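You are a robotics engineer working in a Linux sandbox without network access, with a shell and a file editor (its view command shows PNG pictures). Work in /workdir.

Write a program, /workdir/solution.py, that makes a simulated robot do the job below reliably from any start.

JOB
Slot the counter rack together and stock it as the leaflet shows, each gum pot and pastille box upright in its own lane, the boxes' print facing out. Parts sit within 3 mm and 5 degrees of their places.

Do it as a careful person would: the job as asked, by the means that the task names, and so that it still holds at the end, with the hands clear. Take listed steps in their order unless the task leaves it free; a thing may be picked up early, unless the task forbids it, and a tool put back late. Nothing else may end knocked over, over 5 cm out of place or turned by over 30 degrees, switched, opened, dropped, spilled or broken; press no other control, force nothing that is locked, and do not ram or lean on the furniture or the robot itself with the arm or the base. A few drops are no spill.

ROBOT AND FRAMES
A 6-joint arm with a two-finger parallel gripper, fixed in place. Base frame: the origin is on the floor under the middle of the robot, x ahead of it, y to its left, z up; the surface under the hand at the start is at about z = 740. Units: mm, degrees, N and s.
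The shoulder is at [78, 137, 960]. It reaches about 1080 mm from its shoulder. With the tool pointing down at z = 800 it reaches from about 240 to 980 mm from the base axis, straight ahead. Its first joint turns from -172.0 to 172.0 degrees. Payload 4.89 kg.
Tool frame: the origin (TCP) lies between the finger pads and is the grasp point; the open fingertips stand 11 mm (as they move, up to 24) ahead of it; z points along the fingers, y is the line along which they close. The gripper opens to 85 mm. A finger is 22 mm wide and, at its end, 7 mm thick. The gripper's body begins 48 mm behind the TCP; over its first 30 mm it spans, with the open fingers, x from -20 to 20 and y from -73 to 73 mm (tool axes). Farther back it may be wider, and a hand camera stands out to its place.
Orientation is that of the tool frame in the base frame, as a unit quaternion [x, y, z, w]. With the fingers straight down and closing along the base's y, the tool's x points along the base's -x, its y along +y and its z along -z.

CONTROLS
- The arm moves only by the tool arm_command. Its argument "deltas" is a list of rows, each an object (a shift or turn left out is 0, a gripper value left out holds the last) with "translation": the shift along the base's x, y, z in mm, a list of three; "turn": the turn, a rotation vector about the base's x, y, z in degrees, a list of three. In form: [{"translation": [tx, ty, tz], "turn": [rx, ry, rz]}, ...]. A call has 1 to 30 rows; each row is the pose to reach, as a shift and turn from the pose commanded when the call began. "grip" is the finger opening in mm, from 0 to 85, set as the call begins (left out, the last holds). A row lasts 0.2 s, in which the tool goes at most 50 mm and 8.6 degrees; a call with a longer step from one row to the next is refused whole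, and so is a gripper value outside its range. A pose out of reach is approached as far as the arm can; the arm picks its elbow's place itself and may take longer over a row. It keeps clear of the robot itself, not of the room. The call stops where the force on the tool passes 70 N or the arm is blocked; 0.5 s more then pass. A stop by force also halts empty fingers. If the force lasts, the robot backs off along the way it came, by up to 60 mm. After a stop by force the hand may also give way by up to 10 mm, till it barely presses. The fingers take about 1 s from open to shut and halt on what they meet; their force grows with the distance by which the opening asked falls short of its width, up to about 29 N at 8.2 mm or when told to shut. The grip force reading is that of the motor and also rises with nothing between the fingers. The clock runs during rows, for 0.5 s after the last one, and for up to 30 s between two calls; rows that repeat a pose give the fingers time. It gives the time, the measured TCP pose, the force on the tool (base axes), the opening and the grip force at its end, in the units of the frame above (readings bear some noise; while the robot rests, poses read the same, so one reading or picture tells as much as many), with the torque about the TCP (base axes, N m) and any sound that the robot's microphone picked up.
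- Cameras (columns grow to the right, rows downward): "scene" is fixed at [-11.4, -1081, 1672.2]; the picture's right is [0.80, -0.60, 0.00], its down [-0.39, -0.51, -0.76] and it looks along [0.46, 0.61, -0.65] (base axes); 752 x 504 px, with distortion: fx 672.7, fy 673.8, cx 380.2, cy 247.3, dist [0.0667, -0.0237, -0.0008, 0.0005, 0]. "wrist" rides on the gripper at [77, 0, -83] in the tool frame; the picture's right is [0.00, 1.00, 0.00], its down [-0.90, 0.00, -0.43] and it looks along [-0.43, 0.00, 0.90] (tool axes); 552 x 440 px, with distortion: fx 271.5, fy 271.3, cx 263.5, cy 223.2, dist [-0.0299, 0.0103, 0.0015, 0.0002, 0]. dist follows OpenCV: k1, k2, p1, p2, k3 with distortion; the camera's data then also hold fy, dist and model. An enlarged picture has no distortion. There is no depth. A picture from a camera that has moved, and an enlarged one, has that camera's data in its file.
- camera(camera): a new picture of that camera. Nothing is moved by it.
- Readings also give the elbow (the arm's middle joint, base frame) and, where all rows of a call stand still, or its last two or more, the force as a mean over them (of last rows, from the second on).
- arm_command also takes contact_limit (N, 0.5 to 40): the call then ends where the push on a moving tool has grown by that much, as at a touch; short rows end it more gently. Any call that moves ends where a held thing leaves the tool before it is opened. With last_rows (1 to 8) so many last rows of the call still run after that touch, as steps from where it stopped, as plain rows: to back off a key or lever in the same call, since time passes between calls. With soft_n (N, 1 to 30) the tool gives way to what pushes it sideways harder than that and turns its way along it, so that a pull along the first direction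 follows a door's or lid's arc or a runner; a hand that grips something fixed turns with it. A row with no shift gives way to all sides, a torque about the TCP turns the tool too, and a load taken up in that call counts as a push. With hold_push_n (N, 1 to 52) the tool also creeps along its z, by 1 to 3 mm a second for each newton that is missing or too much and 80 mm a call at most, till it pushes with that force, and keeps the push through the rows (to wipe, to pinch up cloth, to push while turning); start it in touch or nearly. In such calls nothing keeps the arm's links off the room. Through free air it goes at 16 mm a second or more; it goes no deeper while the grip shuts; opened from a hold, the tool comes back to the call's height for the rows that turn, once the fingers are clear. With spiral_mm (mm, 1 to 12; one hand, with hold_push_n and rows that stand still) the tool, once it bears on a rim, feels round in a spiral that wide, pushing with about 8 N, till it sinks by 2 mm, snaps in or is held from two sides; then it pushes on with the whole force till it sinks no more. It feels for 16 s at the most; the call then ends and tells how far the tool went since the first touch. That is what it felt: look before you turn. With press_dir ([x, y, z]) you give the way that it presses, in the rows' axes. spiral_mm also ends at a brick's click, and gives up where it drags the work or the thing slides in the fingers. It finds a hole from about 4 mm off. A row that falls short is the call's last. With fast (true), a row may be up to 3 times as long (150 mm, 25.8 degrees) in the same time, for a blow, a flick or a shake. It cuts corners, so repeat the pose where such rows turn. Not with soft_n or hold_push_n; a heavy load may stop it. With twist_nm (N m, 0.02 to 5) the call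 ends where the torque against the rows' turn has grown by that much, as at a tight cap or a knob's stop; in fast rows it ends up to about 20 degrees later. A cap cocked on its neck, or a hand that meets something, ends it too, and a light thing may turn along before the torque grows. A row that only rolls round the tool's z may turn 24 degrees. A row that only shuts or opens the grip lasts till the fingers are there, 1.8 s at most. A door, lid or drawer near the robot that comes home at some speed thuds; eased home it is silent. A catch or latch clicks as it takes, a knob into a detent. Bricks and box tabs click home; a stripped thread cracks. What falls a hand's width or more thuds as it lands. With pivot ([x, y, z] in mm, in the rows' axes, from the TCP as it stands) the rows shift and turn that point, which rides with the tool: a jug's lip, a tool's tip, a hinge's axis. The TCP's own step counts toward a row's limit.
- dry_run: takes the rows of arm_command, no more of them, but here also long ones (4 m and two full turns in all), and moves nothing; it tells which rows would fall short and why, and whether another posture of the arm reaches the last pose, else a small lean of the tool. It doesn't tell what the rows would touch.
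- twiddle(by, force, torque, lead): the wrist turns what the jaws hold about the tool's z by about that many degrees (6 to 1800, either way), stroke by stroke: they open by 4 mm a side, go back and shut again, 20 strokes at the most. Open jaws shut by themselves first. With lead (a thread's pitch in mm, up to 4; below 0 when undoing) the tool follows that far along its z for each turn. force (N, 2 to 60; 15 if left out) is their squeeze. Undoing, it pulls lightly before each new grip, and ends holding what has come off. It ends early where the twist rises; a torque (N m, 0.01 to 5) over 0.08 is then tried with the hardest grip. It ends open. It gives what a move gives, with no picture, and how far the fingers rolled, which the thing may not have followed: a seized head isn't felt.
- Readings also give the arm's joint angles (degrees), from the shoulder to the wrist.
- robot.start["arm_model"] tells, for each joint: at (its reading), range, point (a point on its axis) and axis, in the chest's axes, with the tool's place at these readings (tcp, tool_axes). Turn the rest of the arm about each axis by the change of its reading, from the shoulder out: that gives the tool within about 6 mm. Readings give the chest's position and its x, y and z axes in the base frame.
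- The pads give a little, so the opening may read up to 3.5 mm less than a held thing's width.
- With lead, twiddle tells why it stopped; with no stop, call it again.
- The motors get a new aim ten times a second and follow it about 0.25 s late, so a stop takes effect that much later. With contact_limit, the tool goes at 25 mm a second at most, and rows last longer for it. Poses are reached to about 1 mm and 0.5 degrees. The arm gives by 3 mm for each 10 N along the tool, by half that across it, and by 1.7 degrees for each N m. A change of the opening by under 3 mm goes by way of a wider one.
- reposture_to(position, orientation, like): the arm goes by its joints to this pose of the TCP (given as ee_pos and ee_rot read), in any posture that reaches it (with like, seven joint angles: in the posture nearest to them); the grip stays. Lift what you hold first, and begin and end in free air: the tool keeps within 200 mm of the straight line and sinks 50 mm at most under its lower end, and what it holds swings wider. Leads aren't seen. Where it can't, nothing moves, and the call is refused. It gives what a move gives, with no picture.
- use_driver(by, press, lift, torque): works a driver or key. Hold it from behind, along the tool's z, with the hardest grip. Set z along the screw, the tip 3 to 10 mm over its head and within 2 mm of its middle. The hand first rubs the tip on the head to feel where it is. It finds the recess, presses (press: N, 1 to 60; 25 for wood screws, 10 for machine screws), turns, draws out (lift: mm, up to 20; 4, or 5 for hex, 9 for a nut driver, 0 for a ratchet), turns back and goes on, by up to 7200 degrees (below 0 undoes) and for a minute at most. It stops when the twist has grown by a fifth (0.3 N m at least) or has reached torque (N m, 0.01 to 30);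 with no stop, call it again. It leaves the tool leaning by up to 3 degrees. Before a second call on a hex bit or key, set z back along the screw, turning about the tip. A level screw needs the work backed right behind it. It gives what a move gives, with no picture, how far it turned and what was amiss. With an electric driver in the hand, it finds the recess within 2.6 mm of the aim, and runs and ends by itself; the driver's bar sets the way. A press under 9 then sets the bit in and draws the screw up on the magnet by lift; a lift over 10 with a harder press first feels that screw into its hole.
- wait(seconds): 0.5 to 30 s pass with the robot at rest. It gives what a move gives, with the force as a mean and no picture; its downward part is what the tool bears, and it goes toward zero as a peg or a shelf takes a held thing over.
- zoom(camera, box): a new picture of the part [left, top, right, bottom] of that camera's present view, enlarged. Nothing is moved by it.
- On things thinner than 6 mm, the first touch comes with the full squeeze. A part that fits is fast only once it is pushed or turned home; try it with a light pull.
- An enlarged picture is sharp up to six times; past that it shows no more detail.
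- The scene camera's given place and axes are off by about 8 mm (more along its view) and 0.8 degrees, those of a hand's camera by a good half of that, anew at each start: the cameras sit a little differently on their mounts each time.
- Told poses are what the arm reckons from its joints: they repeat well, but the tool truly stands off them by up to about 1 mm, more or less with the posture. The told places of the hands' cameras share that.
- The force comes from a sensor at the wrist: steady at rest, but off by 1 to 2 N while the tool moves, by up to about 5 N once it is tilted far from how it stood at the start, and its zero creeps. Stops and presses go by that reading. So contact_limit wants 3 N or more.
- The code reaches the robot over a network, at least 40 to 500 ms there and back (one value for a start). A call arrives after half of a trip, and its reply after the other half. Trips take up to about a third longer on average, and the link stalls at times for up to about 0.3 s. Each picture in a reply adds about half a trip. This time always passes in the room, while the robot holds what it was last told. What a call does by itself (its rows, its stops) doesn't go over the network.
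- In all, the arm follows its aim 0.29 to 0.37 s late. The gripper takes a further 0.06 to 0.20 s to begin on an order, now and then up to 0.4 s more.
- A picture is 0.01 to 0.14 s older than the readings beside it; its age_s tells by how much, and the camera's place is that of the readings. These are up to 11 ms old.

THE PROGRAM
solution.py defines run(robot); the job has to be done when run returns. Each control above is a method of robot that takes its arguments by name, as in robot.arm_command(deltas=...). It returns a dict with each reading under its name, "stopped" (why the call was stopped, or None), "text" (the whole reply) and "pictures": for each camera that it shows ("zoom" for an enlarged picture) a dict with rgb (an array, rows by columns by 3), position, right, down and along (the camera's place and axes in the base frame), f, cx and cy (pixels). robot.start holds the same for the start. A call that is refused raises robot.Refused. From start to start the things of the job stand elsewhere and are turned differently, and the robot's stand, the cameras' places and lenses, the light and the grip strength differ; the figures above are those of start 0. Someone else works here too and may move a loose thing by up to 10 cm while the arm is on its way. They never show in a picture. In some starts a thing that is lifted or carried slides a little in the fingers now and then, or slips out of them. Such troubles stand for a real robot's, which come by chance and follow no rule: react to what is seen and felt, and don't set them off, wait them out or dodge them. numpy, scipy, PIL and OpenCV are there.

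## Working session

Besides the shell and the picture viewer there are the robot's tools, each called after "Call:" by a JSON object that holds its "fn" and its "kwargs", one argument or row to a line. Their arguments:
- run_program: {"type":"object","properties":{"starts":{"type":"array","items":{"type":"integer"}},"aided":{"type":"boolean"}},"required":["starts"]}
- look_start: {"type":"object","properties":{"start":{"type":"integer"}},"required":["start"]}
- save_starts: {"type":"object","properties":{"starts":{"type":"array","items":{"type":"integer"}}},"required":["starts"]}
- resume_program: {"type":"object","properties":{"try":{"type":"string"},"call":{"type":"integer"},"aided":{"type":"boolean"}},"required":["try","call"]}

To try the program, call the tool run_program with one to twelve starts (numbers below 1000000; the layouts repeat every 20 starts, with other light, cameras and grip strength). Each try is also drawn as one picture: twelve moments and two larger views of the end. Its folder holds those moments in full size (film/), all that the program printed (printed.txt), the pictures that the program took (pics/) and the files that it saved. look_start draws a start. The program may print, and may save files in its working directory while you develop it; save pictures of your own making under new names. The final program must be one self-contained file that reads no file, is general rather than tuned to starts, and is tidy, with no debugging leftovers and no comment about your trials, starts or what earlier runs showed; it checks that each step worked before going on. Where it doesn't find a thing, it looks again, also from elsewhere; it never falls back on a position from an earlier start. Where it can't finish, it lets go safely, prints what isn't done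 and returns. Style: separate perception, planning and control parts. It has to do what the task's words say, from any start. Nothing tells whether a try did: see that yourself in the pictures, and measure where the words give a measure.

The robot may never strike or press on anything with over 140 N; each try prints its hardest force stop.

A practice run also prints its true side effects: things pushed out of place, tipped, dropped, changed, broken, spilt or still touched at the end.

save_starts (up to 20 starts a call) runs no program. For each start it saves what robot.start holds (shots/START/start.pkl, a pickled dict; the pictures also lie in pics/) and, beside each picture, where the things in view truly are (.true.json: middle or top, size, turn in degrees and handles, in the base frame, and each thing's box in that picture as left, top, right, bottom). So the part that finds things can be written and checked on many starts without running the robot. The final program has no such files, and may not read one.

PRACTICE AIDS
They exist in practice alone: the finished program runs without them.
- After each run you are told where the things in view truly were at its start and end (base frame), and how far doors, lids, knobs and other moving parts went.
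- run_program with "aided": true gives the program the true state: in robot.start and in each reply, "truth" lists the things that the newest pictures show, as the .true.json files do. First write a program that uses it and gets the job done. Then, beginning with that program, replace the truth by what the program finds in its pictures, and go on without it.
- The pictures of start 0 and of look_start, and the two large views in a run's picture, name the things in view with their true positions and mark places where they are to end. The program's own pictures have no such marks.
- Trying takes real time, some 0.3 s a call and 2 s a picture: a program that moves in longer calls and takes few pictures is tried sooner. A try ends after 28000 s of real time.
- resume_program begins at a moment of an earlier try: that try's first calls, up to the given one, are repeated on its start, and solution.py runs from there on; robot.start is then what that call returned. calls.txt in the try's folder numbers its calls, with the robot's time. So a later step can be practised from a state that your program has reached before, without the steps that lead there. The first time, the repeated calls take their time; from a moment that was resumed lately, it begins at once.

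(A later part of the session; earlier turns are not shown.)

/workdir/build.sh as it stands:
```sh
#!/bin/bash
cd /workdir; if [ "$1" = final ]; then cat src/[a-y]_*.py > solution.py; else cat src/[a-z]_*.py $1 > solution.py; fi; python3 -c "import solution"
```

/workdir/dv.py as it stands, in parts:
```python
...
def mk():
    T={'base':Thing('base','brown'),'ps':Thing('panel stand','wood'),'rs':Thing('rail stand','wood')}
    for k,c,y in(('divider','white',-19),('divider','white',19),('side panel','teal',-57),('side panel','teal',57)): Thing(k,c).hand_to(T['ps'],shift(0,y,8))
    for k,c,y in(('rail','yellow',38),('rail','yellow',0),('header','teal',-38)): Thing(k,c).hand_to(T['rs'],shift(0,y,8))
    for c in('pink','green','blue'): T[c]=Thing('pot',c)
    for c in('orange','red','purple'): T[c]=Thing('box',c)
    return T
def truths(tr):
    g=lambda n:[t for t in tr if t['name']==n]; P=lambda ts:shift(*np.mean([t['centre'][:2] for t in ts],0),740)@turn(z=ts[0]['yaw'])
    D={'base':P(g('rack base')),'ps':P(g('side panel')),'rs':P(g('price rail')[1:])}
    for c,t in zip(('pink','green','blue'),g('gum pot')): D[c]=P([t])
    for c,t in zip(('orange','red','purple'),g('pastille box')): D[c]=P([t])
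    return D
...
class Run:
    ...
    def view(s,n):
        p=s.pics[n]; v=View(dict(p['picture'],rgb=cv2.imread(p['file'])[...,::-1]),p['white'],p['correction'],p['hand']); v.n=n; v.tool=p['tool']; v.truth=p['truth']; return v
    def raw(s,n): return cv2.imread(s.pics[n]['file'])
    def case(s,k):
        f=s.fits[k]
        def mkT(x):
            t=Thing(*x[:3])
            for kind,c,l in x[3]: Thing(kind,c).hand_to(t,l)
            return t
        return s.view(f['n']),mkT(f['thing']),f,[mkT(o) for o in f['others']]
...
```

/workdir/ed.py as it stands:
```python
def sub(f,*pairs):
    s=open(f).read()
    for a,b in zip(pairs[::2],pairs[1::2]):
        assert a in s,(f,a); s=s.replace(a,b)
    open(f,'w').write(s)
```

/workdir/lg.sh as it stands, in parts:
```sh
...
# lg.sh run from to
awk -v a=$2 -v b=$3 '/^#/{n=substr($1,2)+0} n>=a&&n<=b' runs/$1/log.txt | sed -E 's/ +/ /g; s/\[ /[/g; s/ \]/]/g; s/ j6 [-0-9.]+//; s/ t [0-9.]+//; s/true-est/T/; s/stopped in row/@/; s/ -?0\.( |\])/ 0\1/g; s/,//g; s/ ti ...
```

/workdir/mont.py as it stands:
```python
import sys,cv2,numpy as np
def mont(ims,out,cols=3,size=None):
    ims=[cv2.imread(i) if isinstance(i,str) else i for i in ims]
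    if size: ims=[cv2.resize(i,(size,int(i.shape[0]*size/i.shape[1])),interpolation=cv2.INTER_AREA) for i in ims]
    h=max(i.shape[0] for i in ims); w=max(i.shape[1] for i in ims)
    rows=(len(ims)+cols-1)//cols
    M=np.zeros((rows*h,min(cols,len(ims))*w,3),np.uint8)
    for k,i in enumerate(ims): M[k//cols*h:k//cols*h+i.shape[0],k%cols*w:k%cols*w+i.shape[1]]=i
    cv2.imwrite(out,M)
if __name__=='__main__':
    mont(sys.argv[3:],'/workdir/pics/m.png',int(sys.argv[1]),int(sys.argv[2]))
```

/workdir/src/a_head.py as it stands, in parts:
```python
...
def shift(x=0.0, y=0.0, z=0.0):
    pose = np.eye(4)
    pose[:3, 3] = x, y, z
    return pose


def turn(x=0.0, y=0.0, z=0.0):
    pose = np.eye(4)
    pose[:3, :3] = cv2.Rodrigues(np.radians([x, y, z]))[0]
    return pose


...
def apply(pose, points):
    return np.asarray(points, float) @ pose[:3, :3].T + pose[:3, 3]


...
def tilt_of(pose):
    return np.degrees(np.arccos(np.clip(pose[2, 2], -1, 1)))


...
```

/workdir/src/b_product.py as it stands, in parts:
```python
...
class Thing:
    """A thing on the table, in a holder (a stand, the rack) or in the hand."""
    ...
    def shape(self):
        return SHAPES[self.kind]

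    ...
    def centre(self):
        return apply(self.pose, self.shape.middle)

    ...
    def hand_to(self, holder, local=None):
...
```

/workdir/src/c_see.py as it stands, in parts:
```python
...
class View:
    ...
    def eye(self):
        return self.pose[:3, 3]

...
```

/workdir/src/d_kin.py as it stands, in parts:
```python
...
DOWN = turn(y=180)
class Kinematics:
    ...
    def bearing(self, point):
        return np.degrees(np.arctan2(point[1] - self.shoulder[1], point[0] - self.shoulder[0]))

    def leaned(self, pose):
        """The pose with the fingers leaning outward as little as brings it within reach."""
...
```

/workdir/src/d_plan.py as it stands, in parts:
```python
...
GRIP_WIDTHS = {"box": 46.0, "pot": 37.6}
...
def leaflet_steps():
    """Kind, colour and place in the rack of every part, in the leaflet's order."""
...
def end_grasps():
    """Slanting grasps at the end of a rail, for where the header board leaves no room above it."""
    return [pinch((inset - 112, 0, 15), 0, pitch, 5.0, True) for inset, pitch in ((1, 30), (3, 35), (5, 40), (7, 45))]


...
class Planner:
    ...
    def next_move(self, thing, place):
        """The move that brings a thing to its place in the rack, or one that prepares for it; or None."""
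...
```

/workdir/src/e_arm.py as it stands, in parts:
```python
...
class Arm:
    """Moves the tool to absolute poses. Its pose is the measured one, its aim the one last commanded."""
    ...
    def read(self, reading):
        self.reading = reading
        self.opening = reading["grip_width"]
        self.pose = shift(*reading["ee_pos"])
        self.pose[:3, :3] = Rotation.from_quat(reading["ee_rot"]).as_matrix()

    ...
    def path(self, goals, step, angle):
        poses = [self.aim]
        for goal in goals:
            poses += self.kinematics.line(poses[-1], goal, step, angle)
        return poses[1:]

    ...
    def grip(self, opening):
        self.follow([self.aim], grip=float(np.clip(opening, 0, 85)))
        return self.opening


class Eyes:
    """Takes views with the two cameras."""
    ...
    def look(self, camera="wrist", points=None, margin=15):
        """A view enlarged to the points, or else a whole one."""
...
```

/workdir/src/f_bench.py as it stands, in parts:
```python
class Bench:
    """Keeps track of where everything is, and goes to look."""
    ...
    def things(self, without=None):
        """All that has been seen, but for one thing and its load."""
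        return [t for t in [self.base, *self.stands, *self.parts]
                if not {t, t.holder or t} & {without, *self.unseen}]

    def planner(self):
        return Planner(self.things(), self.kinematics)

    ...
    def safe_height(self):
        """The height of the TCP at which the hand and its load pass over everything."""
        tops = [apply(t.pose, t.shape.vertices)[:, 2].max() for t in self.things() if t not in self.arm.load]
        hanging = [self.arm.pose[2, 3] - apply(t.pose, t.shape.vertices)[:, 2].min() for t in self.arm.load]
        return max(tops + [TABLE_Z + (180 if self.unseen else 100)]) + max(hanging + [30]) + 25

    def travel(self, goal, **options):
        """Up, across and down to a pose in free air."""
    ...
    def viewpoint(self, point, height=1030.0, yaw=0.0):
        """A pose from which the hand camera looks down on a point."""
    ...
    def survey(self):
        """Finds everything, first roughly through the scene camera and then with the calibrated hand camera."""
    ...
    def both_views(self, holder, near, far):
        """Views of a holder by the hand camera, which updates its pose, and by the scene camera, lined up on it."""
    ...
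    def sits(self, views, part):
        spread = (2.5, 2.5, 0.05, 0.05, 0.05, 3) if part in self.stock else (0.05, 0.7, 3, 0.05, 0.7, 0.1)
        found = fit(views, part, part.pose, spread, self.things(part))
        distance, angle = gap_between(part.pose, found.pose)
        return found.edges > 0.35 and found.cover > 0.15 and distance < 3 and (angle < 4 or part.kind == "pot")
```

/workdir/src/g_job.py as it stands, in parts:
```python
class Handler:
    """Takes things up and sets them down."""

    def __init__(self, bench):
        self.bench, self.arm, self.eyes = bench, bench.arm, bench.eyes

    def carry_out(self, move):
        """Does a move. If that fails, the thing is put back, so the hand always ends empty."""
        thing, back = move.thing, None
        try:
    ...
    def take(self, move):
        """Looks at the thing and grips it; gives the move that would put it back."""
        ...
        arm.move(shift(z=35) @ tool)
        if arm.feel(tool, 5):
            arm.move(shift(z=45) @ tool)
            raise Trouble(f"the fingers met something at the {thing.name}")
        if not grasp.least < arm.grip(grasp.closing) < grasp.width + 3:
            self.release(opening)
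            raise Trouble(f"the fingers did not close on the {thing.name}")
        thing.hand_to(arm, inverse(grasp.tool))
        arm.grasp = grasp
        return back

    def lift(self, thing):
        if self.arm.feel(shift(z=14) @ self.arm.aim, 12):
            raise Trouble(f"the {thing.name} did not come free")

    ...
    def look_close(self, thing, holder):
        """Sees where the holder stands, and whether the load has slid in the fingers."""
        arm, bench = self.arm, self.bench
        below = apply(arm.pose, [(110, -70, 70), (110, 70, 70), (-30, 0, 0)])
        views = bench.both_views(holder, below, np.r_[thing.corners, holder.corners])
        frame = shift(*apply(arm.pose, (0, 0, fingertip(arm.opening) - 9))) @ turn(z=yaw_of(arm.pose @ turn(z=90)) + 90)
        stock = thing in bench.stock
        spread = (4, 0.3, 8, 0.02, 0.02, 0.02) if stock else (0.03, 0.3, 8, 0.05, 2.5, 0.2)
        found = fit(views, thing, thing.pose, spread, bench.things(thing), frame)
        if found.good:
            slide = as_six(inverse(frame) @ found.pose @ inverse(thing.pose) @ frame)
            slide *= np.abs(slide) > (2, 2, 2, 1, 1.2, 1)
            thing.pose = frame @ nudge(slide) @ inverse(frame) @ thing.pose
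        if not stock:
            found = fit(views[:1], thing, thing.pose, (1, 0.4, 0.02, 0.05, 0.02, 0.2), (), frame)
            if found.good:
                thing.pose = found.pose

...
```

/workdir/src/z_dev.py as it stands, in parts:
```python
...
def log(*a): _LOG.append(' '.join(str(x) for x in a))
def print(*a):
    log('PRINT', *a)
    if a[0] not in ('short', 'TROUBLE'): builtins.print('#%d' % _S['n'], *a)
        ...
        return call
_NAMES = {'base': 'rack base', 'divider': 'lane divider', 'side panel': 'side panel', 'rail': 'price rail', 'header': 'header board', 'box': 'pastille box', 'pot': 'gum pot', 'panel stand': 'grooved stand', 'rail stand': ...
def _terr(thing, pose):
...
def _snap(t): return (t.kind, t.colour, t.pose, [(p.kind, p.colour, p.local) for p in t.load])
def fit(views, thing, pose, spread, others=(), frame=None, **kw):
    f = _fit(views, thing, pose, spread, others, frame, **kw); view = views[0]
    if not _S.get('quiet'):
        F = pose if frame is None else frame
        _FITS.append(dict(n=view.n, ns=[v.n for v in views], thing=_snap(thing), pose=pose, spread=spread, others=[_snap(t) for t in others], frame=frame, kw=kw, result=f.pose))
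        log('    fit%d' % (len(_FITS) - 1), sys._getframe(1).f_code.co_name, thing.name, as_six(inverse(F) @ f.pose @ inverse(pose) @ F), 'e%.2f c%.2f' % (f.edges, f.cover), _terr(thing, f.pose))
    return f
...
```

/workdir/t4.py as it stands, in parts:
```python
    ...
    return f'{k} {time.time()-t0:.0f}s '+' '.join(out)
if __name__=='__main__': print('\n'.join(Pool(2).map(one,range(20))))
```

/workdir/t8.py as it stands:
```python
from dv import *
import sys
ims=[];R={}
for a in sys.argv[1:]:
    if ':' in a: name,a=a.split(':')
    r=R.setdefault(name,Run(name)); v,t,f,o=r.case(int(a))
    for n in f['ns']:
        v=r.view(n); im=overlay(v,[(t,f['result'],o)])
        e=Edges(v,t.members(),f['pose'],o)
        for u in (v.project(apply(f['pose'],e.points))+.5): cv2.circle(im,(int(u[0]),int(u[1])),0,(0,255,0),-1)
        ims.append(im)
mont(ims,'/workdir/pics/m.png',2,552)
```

View /workdir/pics/m.png

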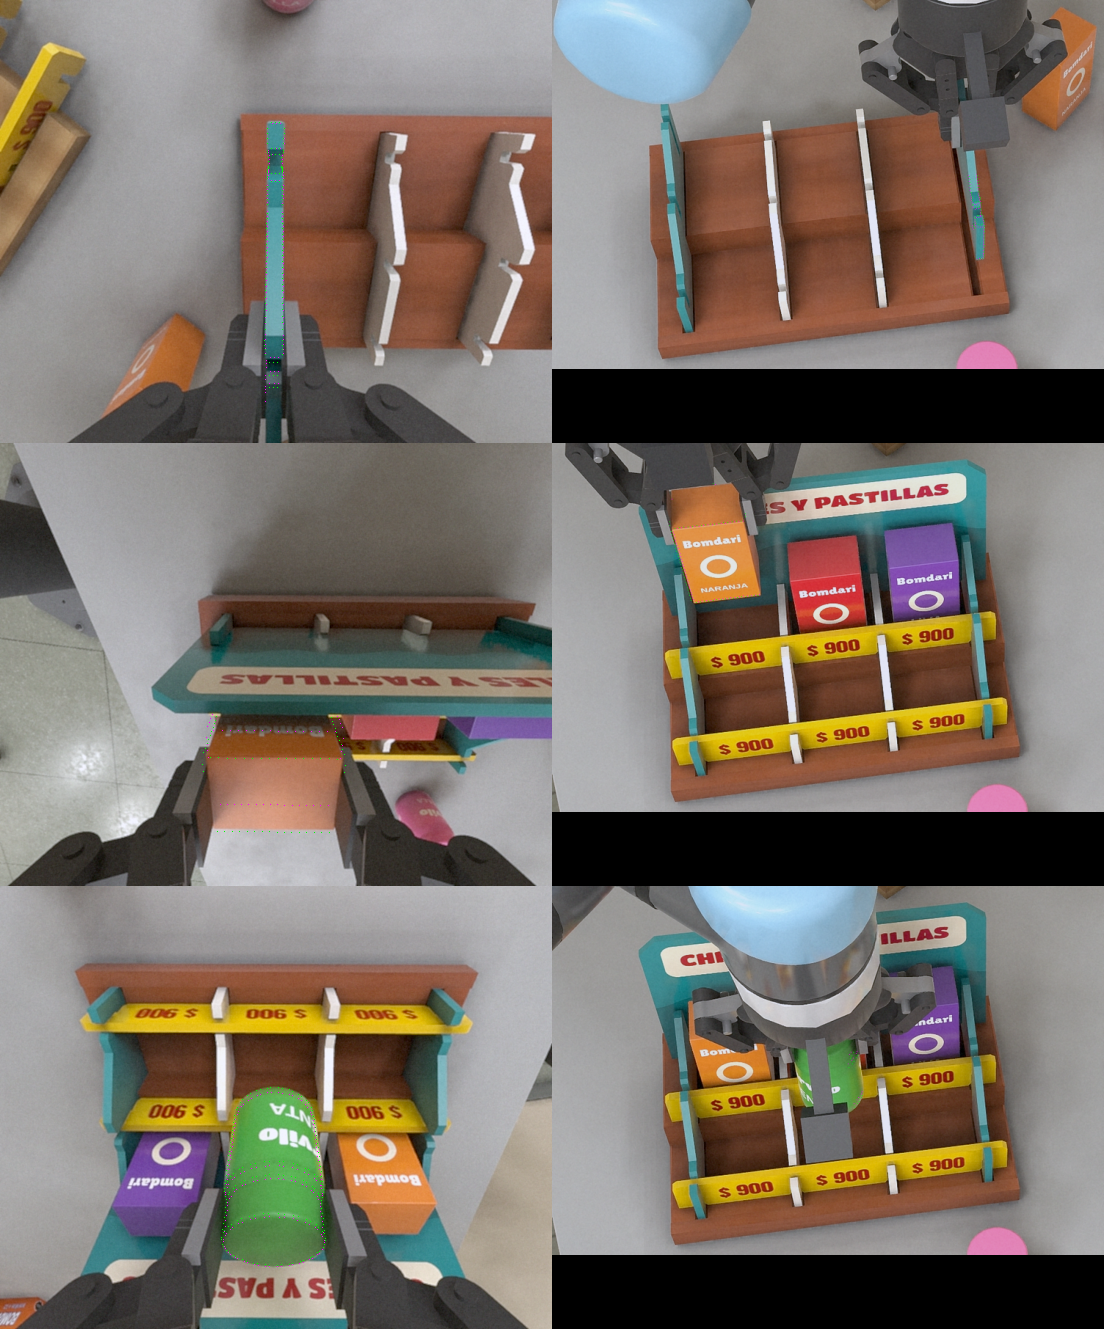

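```bash
cd /workdir
cat > t9.py <<'E'
from dv import *
import sys
from multiprocessing import Pool
NAMES={'divider':'lane divider','side panel':'side panel','rail':'price rail','header':'header board','box':'pastille box','pot':'gum pot'}
def cases(d):
    R=Run(d[5:]); out=[]
    for k,f in enumerate(R.fits):
        if 'spread' in f and f['spread'][2]==8:
            w,t,f,o=R.case(k); tr=[x for x in R.pics[f['ns'][-1]]['truth']+w.truth if x['name']==NAMES[t.kind]]
            c=apply(f['pose'],t.shape.middle); tr=min(tr,key=lambda x:np.linalg.norm(c-x['centre']))
            yield k,[R.view(n) for n in f['ns']],t,f,o,f['frame'][:3,:3].T@(tr['centre']-c),tr['tilt']
def one(d):
    out=[]
    for k,vs,t,f,o,true,tilt in cases(d):
        stock=t.kind in GRIP_WIDTHS; F=f['frame']; c=apply(f['pose'],t.shape.middle); res=[]
        for sp in [(.5,.3,.5,.05,.2,.2),(.5 if stock else .03,.3,8,.05,.2,.2),(4,0.3,8,0.02,0.02,0.02) if stock else (0.03,0.3,8,0.05,2.5,0.2)]:
            r=fit(vs,t,f['pose'],sp,o,F); res.append((F[:3,:3].T@(apply(r.pose,t.shape.middle)-c),tilt_of(r.pose),r.edges,r.cover))
        out.append((d[5:],k,t.kind,len(vs),true,tilt,res))
    return out
if __name__=='__main__':
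    ds=sorted(sum([glob.glob('runs/'+p+'*') for p in sys.argv[1:]],[]))
    with Pool(2) as p: out=sum(p.map(one,ds),[])
    pickle.dump(out,open('t9.pkl','wb'))
    print(len(out))
    for d,k,kind,n,true,tilt,res in out:
        if np.abs(true).max()>2 or tilt>1 or any(np.abs(r[0]).max()>2 or r[1]>1.2 for r in res):
            print(d.replace('start',''),k,kind[:4],n,'T %.0f %.0f t%d'%(true[0],true[2],tilt),'|',' | '.join('%.0f %.0f t%.1f e%.2f'%(r[0][0],r[0][2],r[1],r[2]) for r in res))
E
time OMP_NUM_THREADS=1 python3 t9.py 016 017 018 019
```

```text
multiprocessing.pool.RemoteTraceback: 
"""
Traceback (most recent call last):
  File "/workdir/t9.py", line 14, in one
    for k,vs,t,f,o,true,tilt in cases(d):
                                ~~~~~^^^
  File "/workdir/t9.py", line 6, in cases
    R=Run(d[5:]); out=[]
  File "/workdir/dv.py", line 26, in __init__
    s.dir=glob.glob('/workdir/runs/'+name)[-1]; L=pickle.load(open(s.dir+'/log.pkl','rb')); s.fits=L['fits']
                                                              ~~~~^^^^^^^^^^^^^^^^^^^^^^^
FileNotFoundError: [Errno 2] No such file or directory: '/workdir/runs/018_start15/log.pkl'
"""

The above exception was the direct cause of the following exception:

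Traceback (most recent call last):
  File "/workdir/t9.py", line 22, in <module>
    with Pool(2) as p: out=sum(p.map(one,ds),[])
                               ~~~~~^^^^^^^^
FileNotFoundError: [Errno 2] No such file or directory: '/workdir/runs/018_start15/log.pkl'

real	0m27.561s
user	0m45.843s
sys	0m0.353s
```

```bash
cd /workdir && time OMP_NUM_THREADS=1 python3 t9.py 016 017 019
```

```text
162
016_10 41 divi 2 T -0 -1 t0 | 2 0 t0.4 e0.54 | 0 -8 t0.7 e0.62 | 1 -7 t1.7 e0.61
016_10 56 divi 2 T 1 -0 t0 | -2 -0 t0.1 e0.50 | 0 -10 t0.3 e0.54 | 0 -10 t1.2 e0.66
016_10 75 side 2 T -0 -1 t0 | 3 -6 t0.5 e0.70 | 0 -3 t0.4 e0.42 | 0 -7 t0.6 e0.52
016_10 89 side 2 T -0 0 t0 | 0 -1 t0.1 e0.37 | 0 -13 t0.1 e0.45 | 0 -15 t1.8 e0.38
016_10 112 rail 2 T 1 -0 t0 | -2 -3 t0.3 e0.95 | -0 -3 t0.3 e0.87 | -0 -3 t0.3 e0.87
016_10 130 head 2 T -0 -0 t0 | 3 -2 t0.5 e0.83 | 0 -3 t0.4 e0.68 | 1 -3 t0.9 e0.70
016_10 145 rail 2 T 0 -1 t0 | -2 -3 t0.4 e0.92 | -0 -4 t0.7 e0.84 | -0 -4 t0.7 e0.84
016_10 163 head 2 T 1 -1 t0 | -1 -3 t0.5 e0.95 | -0 -3 t0.4 e0.79 | -0 -3 t0.4 e0.80
016_2 38 divi 2 T 0 -1 t0 | 1 -1 t0.1 e0.62 | 0 -6 t0.2 e0.79 | 0 -6 t0.2 e0.81
016_2 52 divi 2 T 0 -1 t0 | 1 -5 t0.3 e0.84 | -0 -5 t0.3 e0.84 | -0 -5 t0.3 e0.85
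016_2 67 side 2 T 0 0 t1 | 1 1 t0.2 e0.36 | 0 -5 t1.1 e0.46 | -0 -5 t1.7 e0.48
016_2 79 side 2 T 1 0 t0 | 1 -3 t0.4 e0.84 | 0 -3 t0.2 e0.75 | 0 -3 t0.2 e0.74
016_2 96 rail 2 T -1 -4 t0 | 1 -1 t0.3 e0.34 | 0 -8 t0.2 e0.84 | 0 -8 t0.2 e0.82
016_2 124 rail 2 T -0 1 t0 | 1 -3 t0.2 e0.86 | 0 -3 t0.1 e0.82 | 0 -3 t0.1 e0.82
016_2 145 head 2 T -0 1 t0 | 3 -2 t0.4 e0.84 | 0 -3 t0.4 e0.58 | 0 -3 t0.5 e0.58
017_11 54 divi 2 T 1 -0 t0 | 2 -1 t0.3 e0.89 | -0 -2 t0.9 e0.78 | -0 -1 t1.1 e0.81
017_11 102 rail 2 T 0 -12 t0 | 1 -2 t0.2 e0.33 | 0 -13 t0.2 e0.76 | 0 -13 t0.2 e0.76
017_12 46 divi 2 T -1 -6 t2 | -0 -0 t0.3 e0.52 | -1 -7 t1.6 e0.82 | -1 -7 t2.0 e0.83
017_12 135 head 2 T -0 -6 t0 | -0 -2 t0.1 e0.49 | -0 -7 t0.1 e0.87 | -0 -7 t0.1 e0.86
017_12 150 rail 2 T 0 -2 t0 | 1 -2 t0.6 e0.87 | -0 -3 t0.6 e0.88 | -0 -3 t0.8 e0.88
017_13 45 divi 2 T -0 -1 t0 | -2 1 t0.1 e0.83 | -0 -0 t0.3 e0.83 | -1 -0 t2.1 e0.80
017_13 64 divi 2 T -0 -0 t0 | -1 1 t0.3 e0.83 | -0 -0 t0.3 e0.85 | -1 -0 t1.4 e0.83
017_15 73 side 2 T 0 -0 t0 | 1 -2 t0.3 e0.93 | 0 -2 t0.4 e0.87 | 0 -2 t0.5 e0.87
017_16 46 divi 2 T 1 0 t0 | 2 -1 t0.2 e0.86 | 0 -0 t0.8 e0.71 | 0 -0 t1.2 e0.70
017_18 38 divi 2 T -1 -0 t0 | -0 -2 t0.2 e0.90 | 0 -3 t0.4 e0.91 | 0 -3 t0.9 e0.92
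017_18 52 divi 2 T -0 -0 t0 | -0 -2 t0.4 e0.91 | 0 -2 t0.4 e0.90 | 0 -2 t1.0 e0.91
017_18 65 side 2 T -0 -0 t0 | -0 -2 t0.4 e0.77 | -0 -2 t0.5 e0.81 | -0 -3 t0.8 e0.79
017_18 78 side 2 T -0 -1 t0 | -0 -2 t0.5 e0.86 | 0 -2 t0.5 e0.86 | 0 -2 t0.6 e0.83
017_18 167 head 2 T -0 -0 t0 | 0 -2 t0.1 e0.84 | 0 -2 t0.1 e0.83 | 0 -2 t0.2 e0.85
017_4 49 divi 2 T 1 -5 t3 | -2 0 t0.1 e0.76 | -0 -6 t0.1 e0.86 | -1 -4 t3.2 e0.79
017_4 67 side 2 T -0 1 t0 | -1 -1 t0.0 e0.68 | -0 -2 t0.2 e0.76 | -0 -2 t0.7 e0.76
017_4 83 side 2 T -0 -1 t0 | 0 -2 t0.3 e0.92 | 0 -2 t0.2 e0.93 | 0 -4 t4.3 e0.84
017_4 151 rail 2 T 1 -3 t0 | 1 -2 t0.3 e0.97 | 0 -3 t0.4 e0.96 | 0 -4 t1.1 e0.95
017_9 40 divi 2 T 0 0 t0 | 1 -2 t0.6 e0.91 | 0 -3 t0.5 e0.84 | 0 -3 t0.6 e0.85
017_9 44 divi 2 T -0 -3 t1 | 0 -1 t0.2 e0.60 | -0 -6 t0.3 e0.84 | -0 -6 t1.2 e0.88
017_9 59 divi 2 T -1 -5 t2 | -1 -0 t0.1 e0.64 | -0 -7 t0.8 e0.89 | -1 -7 t1.6 e0.89
017_9 75 side 2 T -1 -0 t0 | 0 -2 t0.3 e0.88 | 0 -2 t0.3 e0.86 | 0 -2 t0.3 e0.86
017_9 116 rail 2 T -0 1 t0 | -0 -2 t0.5 e0.89 | -0 -2 t0.5 e0.88 | -0 -2 t0.5 e0.89
017_9 121 rail 2 T -1 0 t0 | -0 -2 t0.6 e0.92 | -0 -2 t0.7 e0.92 | -0 -2 t0.8 e0.92
017_9 164 head 2 T -0 -8 t0 | 0 -2 t0.3 e0.45 | 0 -12 t0.4 e0.84 | 0 -12 t0.5 e0.85
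019_11 41 divi 2 T 0 -7 t3 | -1 1 t0.4 e0.65 | 0 -8 t0.6 e0.72 | 1 -7 t2.1 e0.78
019_11 55 divi 2 T -2 -0 t0 | -2 -1 t0.1 e0.90 | 0 -2 t0.7 e0.78 | 0 -2 t0.9 e0.82
019_11 85 side 2 T -0 -3 t4 | -0 -2 t0.7 e0.47 | 0 -4 t1.8 e0.62 | 0 -3 t4.2 e0.78
019_11 136 rail 2 T 0 -2 t0 | -1 -3 t0.4 e0.87 | -0 -3 t0.5 e0.76 | -0 -3 t0.5 e0.77
019_11 171 box 2 T 0 -2 t1 | 0 -2 t0.1 e0.80 | 0 -2 t0.1 e0.78 | -0 -2 t0.3 e0.81
019_13 44 divi 2 T 0 -0 t0 | 2 1 t0.2 e0.82 | 0 -1 t0.3 e0.84 | 1 -1 t1.8 e0.81
019_13 62 divi 2 T 1 -0 t1 | 2 1 t0.6 e0.83 | 0 0 t0.8 e0.83 | 1 -0 t2.2 e0.80
019_13 66 divi 2 T 1 -15 t5 | 1 -0 t0.4 e0.56 | 0 -11 t0.4 e0.76 | 1 -13 t3.9 e0.86
019_13 211 box 2 T -1 -7 t1 | 1 1 t0.7 e0.36 | -0 -7 t0.2 e0.77 | -0 -7 t0.5 e0.73
019_13 239 pot 2 T 2 -1 t1 | 2 -0 t0.3 e0.66 | 1 -0 t0.2 e0.63 | 2 1 t0.3 e0.65
019_4 50 divi 2 T 1 -0 t0 | 1 -1 t0.2 e0.89 | 0 -3 t0.0 e0.89 | 1 -3 t1.3 e0.90
019_4 187 box 2 T -1 -6 t0 | 0 1 t0.3 e0.43 | -1 -7 t0.1 e0.89 | -1 -7 t0.1 e0.90
019_4 223 pot 2 T 1 -0 t0 | -1 0 t0.2 e0.57 | -0 0 t0.3 e0.68 | -3 -1 t0.1 e0.68
019_7 129 head 2 T 1 -0 t0 | 1 -2 t0.2 e0.88 | 0 -2 t0.2 e0.87 | 0 -2 t0.2 e0.87
real	0m24.627s
user	0m46.382s
sys	0m0.487s
```

```bash
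cd /workdir && cat > t10.py <<'E'
from dv import *
import sys,re
from multiprocessing import Pool
NAMES={'divider':'lane divider','side panel':'side panel','rail':'price rail','header':'header board','box':'pastille box','pot':'gum pot'}
def one(d):
    R=Run(d[5:]); out=[]
    ks=[int(k) for k in re.findall(r'fit(\d+) sits',open(d+'/log.txt').read())]
    for k in ks:
        w,t,f,o=R.case(k); tr=[x for x in R.pics[f['ns'][-1]]['truth']+w.truth if x['name']==NAMES[t.kind]]
        c=apply(f['pose'],t.shape.middle); tr=min(tr,key=lambda x:np.linalg.norm(c-x['centre'])); F=f['pose']
        vs=[R.view(n) for n in f['ns']]; stock=t.kind in GRIP_WIDTHS; res=[]
        for V in (vs,vs[:1]):
          for sp in [(.6,.6,.05,.05,.05,.6),(2.5,2.5,.05,.05,.05,3)] if stock else [(.3,.3,.1,.05,.05,.1),(0.05, 0.7, 3, 0.05, 0.7, 0.1)]:
            r=fit(V,t,f['pose'],sp,o); res.append((F[:3,:3].T@(apply(r.pose,t.shape.middle)-c),tilt_of(r.pose),r.edges,r.cover))
        out.append((d[5:],k,t.kind,len(vs),F[:3,:3].T@(tr['centre']-c),tr['tilt'],res))
    return out
if __name__=='__main__':
    ds=sorted(sum([glob.glob('runs/'+p+'*') for p in sys.argv[1:]],[]))
    with Pool(2) as p: out=sum(p.map(one,ds),[])
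    pickle.dump(out,open('t10.pkl','wb'))
    print(len(out))
    for kind in NAMES:
        ok=[o for o in out if o[2]==kind and np.abs(o[4]).max()<2 and o[5]<2]
        for j in (0,2): print(kind,len(ok),'both' if j==0 else 'wrist','tight e',np.percentile([o[6][j][2] for o in ok],[0,5,50]),'gain',np.percentile([o[6][j+1][2]-o[6][j][2] for o in ok if np.linalg.norm(o[6][j+1][0])>2.2]or[0],[50,100]),sum(np.linalg.norm(o[6][j+1][0])>2.2 for o in ok),'tight move',np.percentile([np.linalg.norm(o[6][j][0]) for o in ok],[95,100]))
    for d,k,kind,n,true,tilt,res in out:
        if np.abs(true).max()>2 or tilt>1:
            print(d.replace('start',''),k,kind[:4],n,'T',true.round(1),tilt,'|',' | '.join('%.1f t%.1f e%.2f'%(np.linalg.norm(r[0]),r[1],r[2]) for r in res))
E
time OMP_NUM_THREADS=1 python3 t10.py 017 019
```

```text
103
divider 16 both tight e [0.46 0.62 0.82] gain [0. 0.] 0 tight move [0.89 0.94]
divider 16 wrist tight e [0.39 0.58 0.83] gain [0.03 0.09] 7 tight move [0.54 0.58]
side panel 15 both tight e [0.66 0.66 0.74] gain [0.03 0.03] 2 tight move [0.95 0.96]
side panel 15 wrist tight e [0.59 0.61 0.74] gain [-0.01  0.07] 7 tight move [0.8  0.82]
rail 16 both tight e [0.8  0.81 0.91] gain [0. 0.] 0 tight move [1.44 1.58]
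rail 16 wrist tight e [0.79 0.8  0.95] gain [-0.01 -0.01] 1 tight move [1.33 1.65]
header 9 both tight e [0.34 0.36 0.63] gain [0.14 0.22] 3 tight move [0.94 1.13]
header 9 wrist tight e [0.25 0.26 0.62] gain [0.22 0.35] 2 tight move [0.82 1.07]
box 18 both tight e [0.64 0.66 0.74] gain [0. 0.] 0 tight move [1.47 1.51]
box 18 wrist tight e [0.58 0.63 0.74] gain [0. 0.] 0 tight move [1.41 1.44]
pot 18 both tight e [0.57 0.57 0.65] gain [0. 0.] 0 tight move [1.54 1.56]
pot 18 wrist tight e [0.47 0.55 0.75] gain [0. 0.] 0 tight move [1.1  1.23]
019_4 86 side 2 T [ 0.6 -0.5  5.3] 3 | 0.9 t0.2 e0.50 | 5.1 t1.8 e0.82 | 1.6 t0.2 e0.38 | 5.4 t1.8 e0.80
019_4 90 side 2 T [ 0.8 -0.4  5. ] 3 | 0.9 t0.1 e0.57 | 5.1 t1.8 e0.78 | 1.6 t0.0 e0.59 | 6.4 t1.4 e0.80
019_4 109 rail 2 T [0.6 1.5 2. ] 3 | 1.0 t0.2 e0.43 | 3.2 t0.8 e0.52 | 0.7 t0.3 e0.42 | 5.0 t0.2 e0.49
019_4 113 rail 2 T [0.6 1.3 2. ] 3 | 0.8 t0.1 e0.44 | 3.4 t0.6 e0.61 | 1.0 t0.2 e0.44 | 5.2 t1.0 e0.43
019_4 207 box 2 T [ 0.3 -4.6 -0.4] 0 | 0.7 t0.1 e0.37 | 4.5 t0.2 e0.56 | 0.7 t0.1 e0.37 | 4.3 t0.1 e0.74
019_4 211 box 2 T [ 0.6 -4.5 -0.5] 0 | 1.7 t0.2 e0.55 | 6.1 t0.1 e1.00 | 2.4 t0.1 e0.93 | 0.0 t0.1 e0.00
019_4 227 pot 2 T [-3.4 -0.1 -0.6] 0 | 3.5 t0.2 e0.64 | 3.8 t0.2 e0.66 | 3.3 t0.2 e0.64 | 3.5 t0.2 e0.64
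019_4 231 pot 2 T [-3.4 -0.4 -0.7] 0 | 3.4 t0.1 e0.62 | 4.3 t0.1 e0.65 | 3.2 t0.1 e0.57 | 3.5 t0.1 e0.58
019_4 257 box 2 T [ 0.7 -2.6 -0.3] 0 | 2.8 t0.2 e0.68 | 3.1 t0.2 e0.72 | 2.8 t0.2 e0.77 | 2.9 t0.2 e0.75
019_4 258 pot 2 T [-2.6 -0.1 -0.2] 0 | 2.9 t0.2 e0.71 | 3.0 t0.2 e0.72 | 2.8 t0.2 e0.67 | 2.9 t0.2 e0.65
019_4 264 box 2 T [ 0.6 -3.7 -0.3] 0 | 1.5 t0.2 e0.56 | 5.4 t0.1 e1.00 | 0.0 t0.1 e0.00 | 0.0 t0.1 e0.00
real	0m14.088s
user	0m26.659s
sys	0m0.215s
```

```bash
cd /workdir
python3 - <<'E'
from ed import sub
sub('src/g_job.py','''        arm.grasp = grasp
        return back
''','''        arm.grasp, self.gripped = grasp, self.eyes.look(points=apply(arm.pose, BEFORE_HAND))
        return back
''','''        below = apply(arm.pose, [(110, -70, 70), (110, 70, 70), (-30, 0, 0)])
        views = bench.both_views(holder, below, np.r_[thing.corners, holder.corners])
''','''        views = bench.both_views(holder, apply(arm.pose, BEFORE_HAND), np.r_[thing.corners, holder.corners])
''','''class Handler:
''','''BEFORE_HAND = [(110, -70, 70), (110, 70, 70), (-30, 0, 0)]


class Handler:
''','''bench.arm, bench.eyes

''','''bench.arm, bench.eyes
        self.gripped = None

''')
E
cat > drops.py <<'E'
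def _run(robot):
    import random
    arm = Arm(robot); bench = Bench(arm, Eyes(robot, arm)); handler = Handler(bench); bench.survey(); eyes = bench.eyes
    rnd = random.Random(int(bench.base.centre[0] * 100)); cases = []
    steps = leaflet_steps(); order = [7, 10, 8, 11, 9, 12, 0, 2, 4]
    for i in order:
        kind, colour, place = steps[i]
        thing = next(t for t in bench.parts if (t.kind, t.colour) == (kind, colour))
        try:
            move = bench.planner().next_move(thing, place)
            if not move or move.thing is not thing: continue
            handler.take(move); handler.lift(thing)
            eyes.look('scene'); before = [t for t in _S['truth'] if t['name'] == _NAMES[kind]]
            top = bench.kinematics.leaned(shift(z=bench.safe_height() - arm.aim[2, 3]) @ arm.aim)
            way = (bench.base.centre - thing.centre) * (1, 1, 0) * rnd.choice([0.02, 0.1, 0.3, 0.5])
            arm.move(top, shift(*way) @ top @ turn(rnd.uniform(-8, 8), rnd.uniform(-12, 12)))
        except Dropped: pass
        except Trouble: continue
        thing.hand_to(None); arm.grip(85); robot.wait(seconds=3)
        bench.parts.remove(thing); was = thing.centre
        bench.travel(bench.viewpoint(was, 1080)); vs = [eyes.look()]; T = list(_S['truth']); vs.append(eyes.look('scene')); T += _S['truth']
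        known = [t.centre for t in bench.things() if t.kind == kind] + [c['true']['centre'] for c in cases if c['thing'][0] == kind] + [(0, 0, 0)]
        T = [t for t in T if t['name'] == _NAMES[kind] and np.linalg.norm(np.array(known) - t['centre'], axis=1).min() > 6]
        if not T: continue
        t = min(T, key=lambda t: np.linalg.norm(was - t['centre'])); c = np.array(t['centre'], float)
        if np.hypot(*(c - was)[:2]) > 170 or c[2] < 700: continue
        r = np.linalg.norm(thing.shape.high - thing.shape.low) / 2 + 15
        pts = c + r * np.r_[np.eye(3), -np.eye(3)] * (1, 1, .5)
        for yaw in (-80, 0, 80):
            bench.travel(bench.kinematics.leaned(shift(*c[:2], 975) @ turn(z=bench.kinematics.bearing(c) - 12 + yaw) @ shift(-40) @ DOWN))
            vs.append(eyes.look(points=pts))
        vs.append(eyes.look('scene', pts))
        cases.append(dict(thing=_snap(thing), others=[_snap(o) for o in bench.things()], ns=[v.n for v in vs], true=t, was=was))
        pickle.dump(cases, open('cases.pkl', 'wb'))
E
./build.sh drops.py
```

```text
(no output)
```

Call:
{"fn": "run_program", "kwargs": {
  "starts": [0,3],
  "aided": true
}}

```text
start 0: the program ran to its end; ended at 325 s after 201 calls; force stops 0; side effects: cr pack purple was dropped, not set down; cr pot green was dropped, not set down; cr pot pink was dropped, not set down; cr pot blue was dropped, not set down; cr pack orange was dropped, not set down; cr pack red was dropped, not set down; picture: runs/020_start0/film.png
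truly, at the start (base frame, mm): rack base middle [570.0, -216.0, 761.0], turned 2.0 degrees; side panel middle [705.0, 53.0, 795.0], turned -27.0 degrees; lane divider middle [670.0, -14.0, 778.0], turned -27.0 degrees; lane divider middle [688.0, 19.0, 778.0], turned -27.0 degrees; side panel middle [653.0, -48.0, 795.0], turned -27.0 degrees; price rail middle [679.0, -395.0, 762.0], turned 34.0 degrees; price rail middle [700.0, -427.0, 762.0], turned 34.0 degrees; header board middle [722.0, -458.0, 813.0], turned 34.0 degrees; gum pot middle [441.0, -526.0, 775.0], turned 79.0 degrees; gum pot middle [625.0, -585.0, 775.0], turned -167.0 degrees; gum pot middle [513.0, -676.0, 775.0], turned -89.0 degrees; pastille box middle [641.0, 270.0, 780.0], turned -69.0 degrees; pastille box middle [703.0, 156.0, 780.0], turned -47.0 degrees; pastille box middle [746.0, -225.0, 780.0], turned 31.0 degrees; grooved stand middle [679.0, 3.0, 749.0], turned -117.0 degrees
truly, at the end (base frame, mm): rack base middle [570.0, -216.0, 761.0], turned 2.0 degrees; side panel middle [705.0, 53.0, 795.0], turned -27.0 degrees; lane divider middle [651.0, -25.0, 779.0], turned -27.0 degrees; lane divider middle [688.0, 19.0, 778.0], turned -27.0 degrees; side panel middle [651.0, -52.0, 795.0], turned -27.0 degrees; price rail middle [669.0, -379.0, 772.0], turned 34.0 degrees; price rail middle [700.0, -427.0, 762.0], turned 34.0 degrees; header board middle [722.0, -458.0, 813.0], turned 34.0 degrees; gum pot middle [494.0, -478.0, 775.0], turned 86.0 degrees; gum pot middle [702.0, -622.0, 760.0], turned 3.0 degrees; gum pot middle [575.0, -638.0, 760.0], turned -55.0 degrees; pastille box middle [641.0, 296.0, 763.0], turned -38.0 degrees; pastille box middle [706.0,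 176.0, 756.0], turned -5.0 degrees; pastille box middle [741.0, -253.0, 756.0], turned 53.0 degrees; grooved stand middle [700.0, -427.0, 749.0], turned -56.0 degrees; leaflet middle [977.0, -227.0, 873.0], turned -100.0 degrees

start 3: the program ran to its end; ended at 393 s after 195 calls; force stops 0; side effects: cr pack purple was dropped, not set down; cr pot blue was dropped, not set down; cr pack orange was dropped, not set down; cr pot green was dropped, not set down; cr pot pink was dropped, not set down; cr pack red was dropped, not set down; picture: runs/020_start3/film.png
truly, at the start (base frame, mm): rack base middle [551.0, -123.0, 761.0], turned -84.0 degrees; side panel middle [565.0, 187.0, 795.0], turned 16.0 degrees; lane divider middle [586.0, 114.0, 778.0], turned 16.0 degrees; lane divider middle [575.0, 150.0, 778.0], turned 16.0 degrees; side panel middle [596.0, 77.0, 795.0], turned 16.0 degrees; price rail middle [490.0, -335.0, 762.0], turned 32.0 degrees; price rail middle [510.0, -367.0, 762.0], turned 32.0 degrees; header board middle [530.0, -399.0, 813.0], turned 32.0 degrees; gum pot middle [580.0, -567.0, 775.0], turned 59.0 degrees; gum pot middle [804.0, -174.0, 775.0], turned -48.0 degrees; gum pot middle [728.0, -501.0, 775.0], turned -130.0 degrees; pastille box middle [389.0, 191.0, 780.0], turned 82.0 degrees; pastille box middle [704.0, 27.0, 780.0], turned 49.0 degrees; pastille box middle [724.0, 307.0, 780.0], turned 155.0 degrees; grooved stand middle [510.0, -367.0, 749.0], turned -58.0 degrees
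truly, at the end (base frame, mm): rack base middle [551.0, -123.0, 761.0], turned -84.0 degrees; side panel middle [571.0, 188.0, 795.0], turned 16.0 degrees; lane divider middle [557.0, 27.0, 754.0], turned 7.0 degrees; lane divider middle [575.0, 150.0, 778.0], turned 16.0 degrees; side panel middle [596.0, 77.0, 795.0], turned 16.0 degrees; price rail middle [497.0, -217.0, 767.0], turned 58.0 degrees; price rail middle [509.0, -368.0, 762.0], turned 32.0 degrees; header board middle [530.0, -400.0, 813.0], turned 32.0 degrees; gum pot middle [627.0, -579.0, 775.0], turned 61.0 degrees; gum pot middle [815.0, -578.0, 760.0], turned 109.0 degrees; gum pot middle [619.0, -274.0, 760.0], turned -128.0 degrees; pastille box middle [468.0, 146.0, 756.0], turned 84.0 degrees; pastille box middle [712.0, -64.0, 756.0], turned 88.0 degrees; pastille box middle [792.0, 339.0, 756.0], turned 101.0 degrees; grooved stand middle [510.0, -367.0, 749.0], turned -59.0 degrees
```

```bash
cd /workdir && cat > dc.py <<'E'
from dv import *
import sys
def mkT(x):
    t=Thing(*x[:3]); return t
def dropcases(prefixes):
    for d in sorted(sum([glob.glob('runs/'+p+'*') for p in prefixes],[])):
        if not os.path.exists(d+'/cases.pkl'): continue
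        R=Run(d[5:])
        for c in pickle.load(open(d+'/cases.pkl','rb')): yield R,c
if __name__=='__main__':
    ims=[]
    for i,(R,c) in enumerate(dropcases(sys.argv[1:])):
        print(i,c['thing'][:2],c['true']['centre'],c['true']['tilt'],end=' | '); ims.append(R.raw(c['ns'][3]))
    print(c['true'])
    mont(ims,'/workdir/pics/m.png',6,230)
E
python3 dc.py 020
```

```text
0 ('box', 'purple') [741.0, -253.0, 756.0] 90 | 1 ('pot', 'blue') [579.0, -619.0, 760.0] 90 | 2 ('box', 'red') [706.0, 176.0, 756.0] 90 | 3 ('pot', 'green') [575.0, -638.0, 760.0] 90 | 4 ('box', 'orange') [641.0, 296.0, 763.0] 90 | 5 ('pot', 'pink') [494.0, -478.0, 775.0] 0 | 6 ('divider', 'white') [651.0, -25.0, 779.0] 41 | 7 ('rail', 'yellow') [669.0, -379.0, 772.0] 0 | 8 ('box', 'purple') [792.0, 339.0, 756.0] 90 | 9 ('pot', 'blue') [619.0, -274.0, 760.0] 90 | 10 ('box', 'red') [712.0, -64.0, 756.0] 90 | 11 ('box', 'orange') [468.0, 146.0, 756.0] 90 | 12 ('pot', 'pink') [627.0, -579.0, 775.0] 0 | 13 ('divider', 'white') [557.0, 27.0, 754.0] 68 | 14 ('rail', 'yellow') [497.0, -217.0, 767.0] 104 | {'name': 'price rail', 'centre': [497.0, -217.0, 767.0], 'size': [224.0, 5.0, 28.0], 'yaw': 58.0, 'tilt': 104, 'foot_top_z': [739.0, 794.0]}
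```

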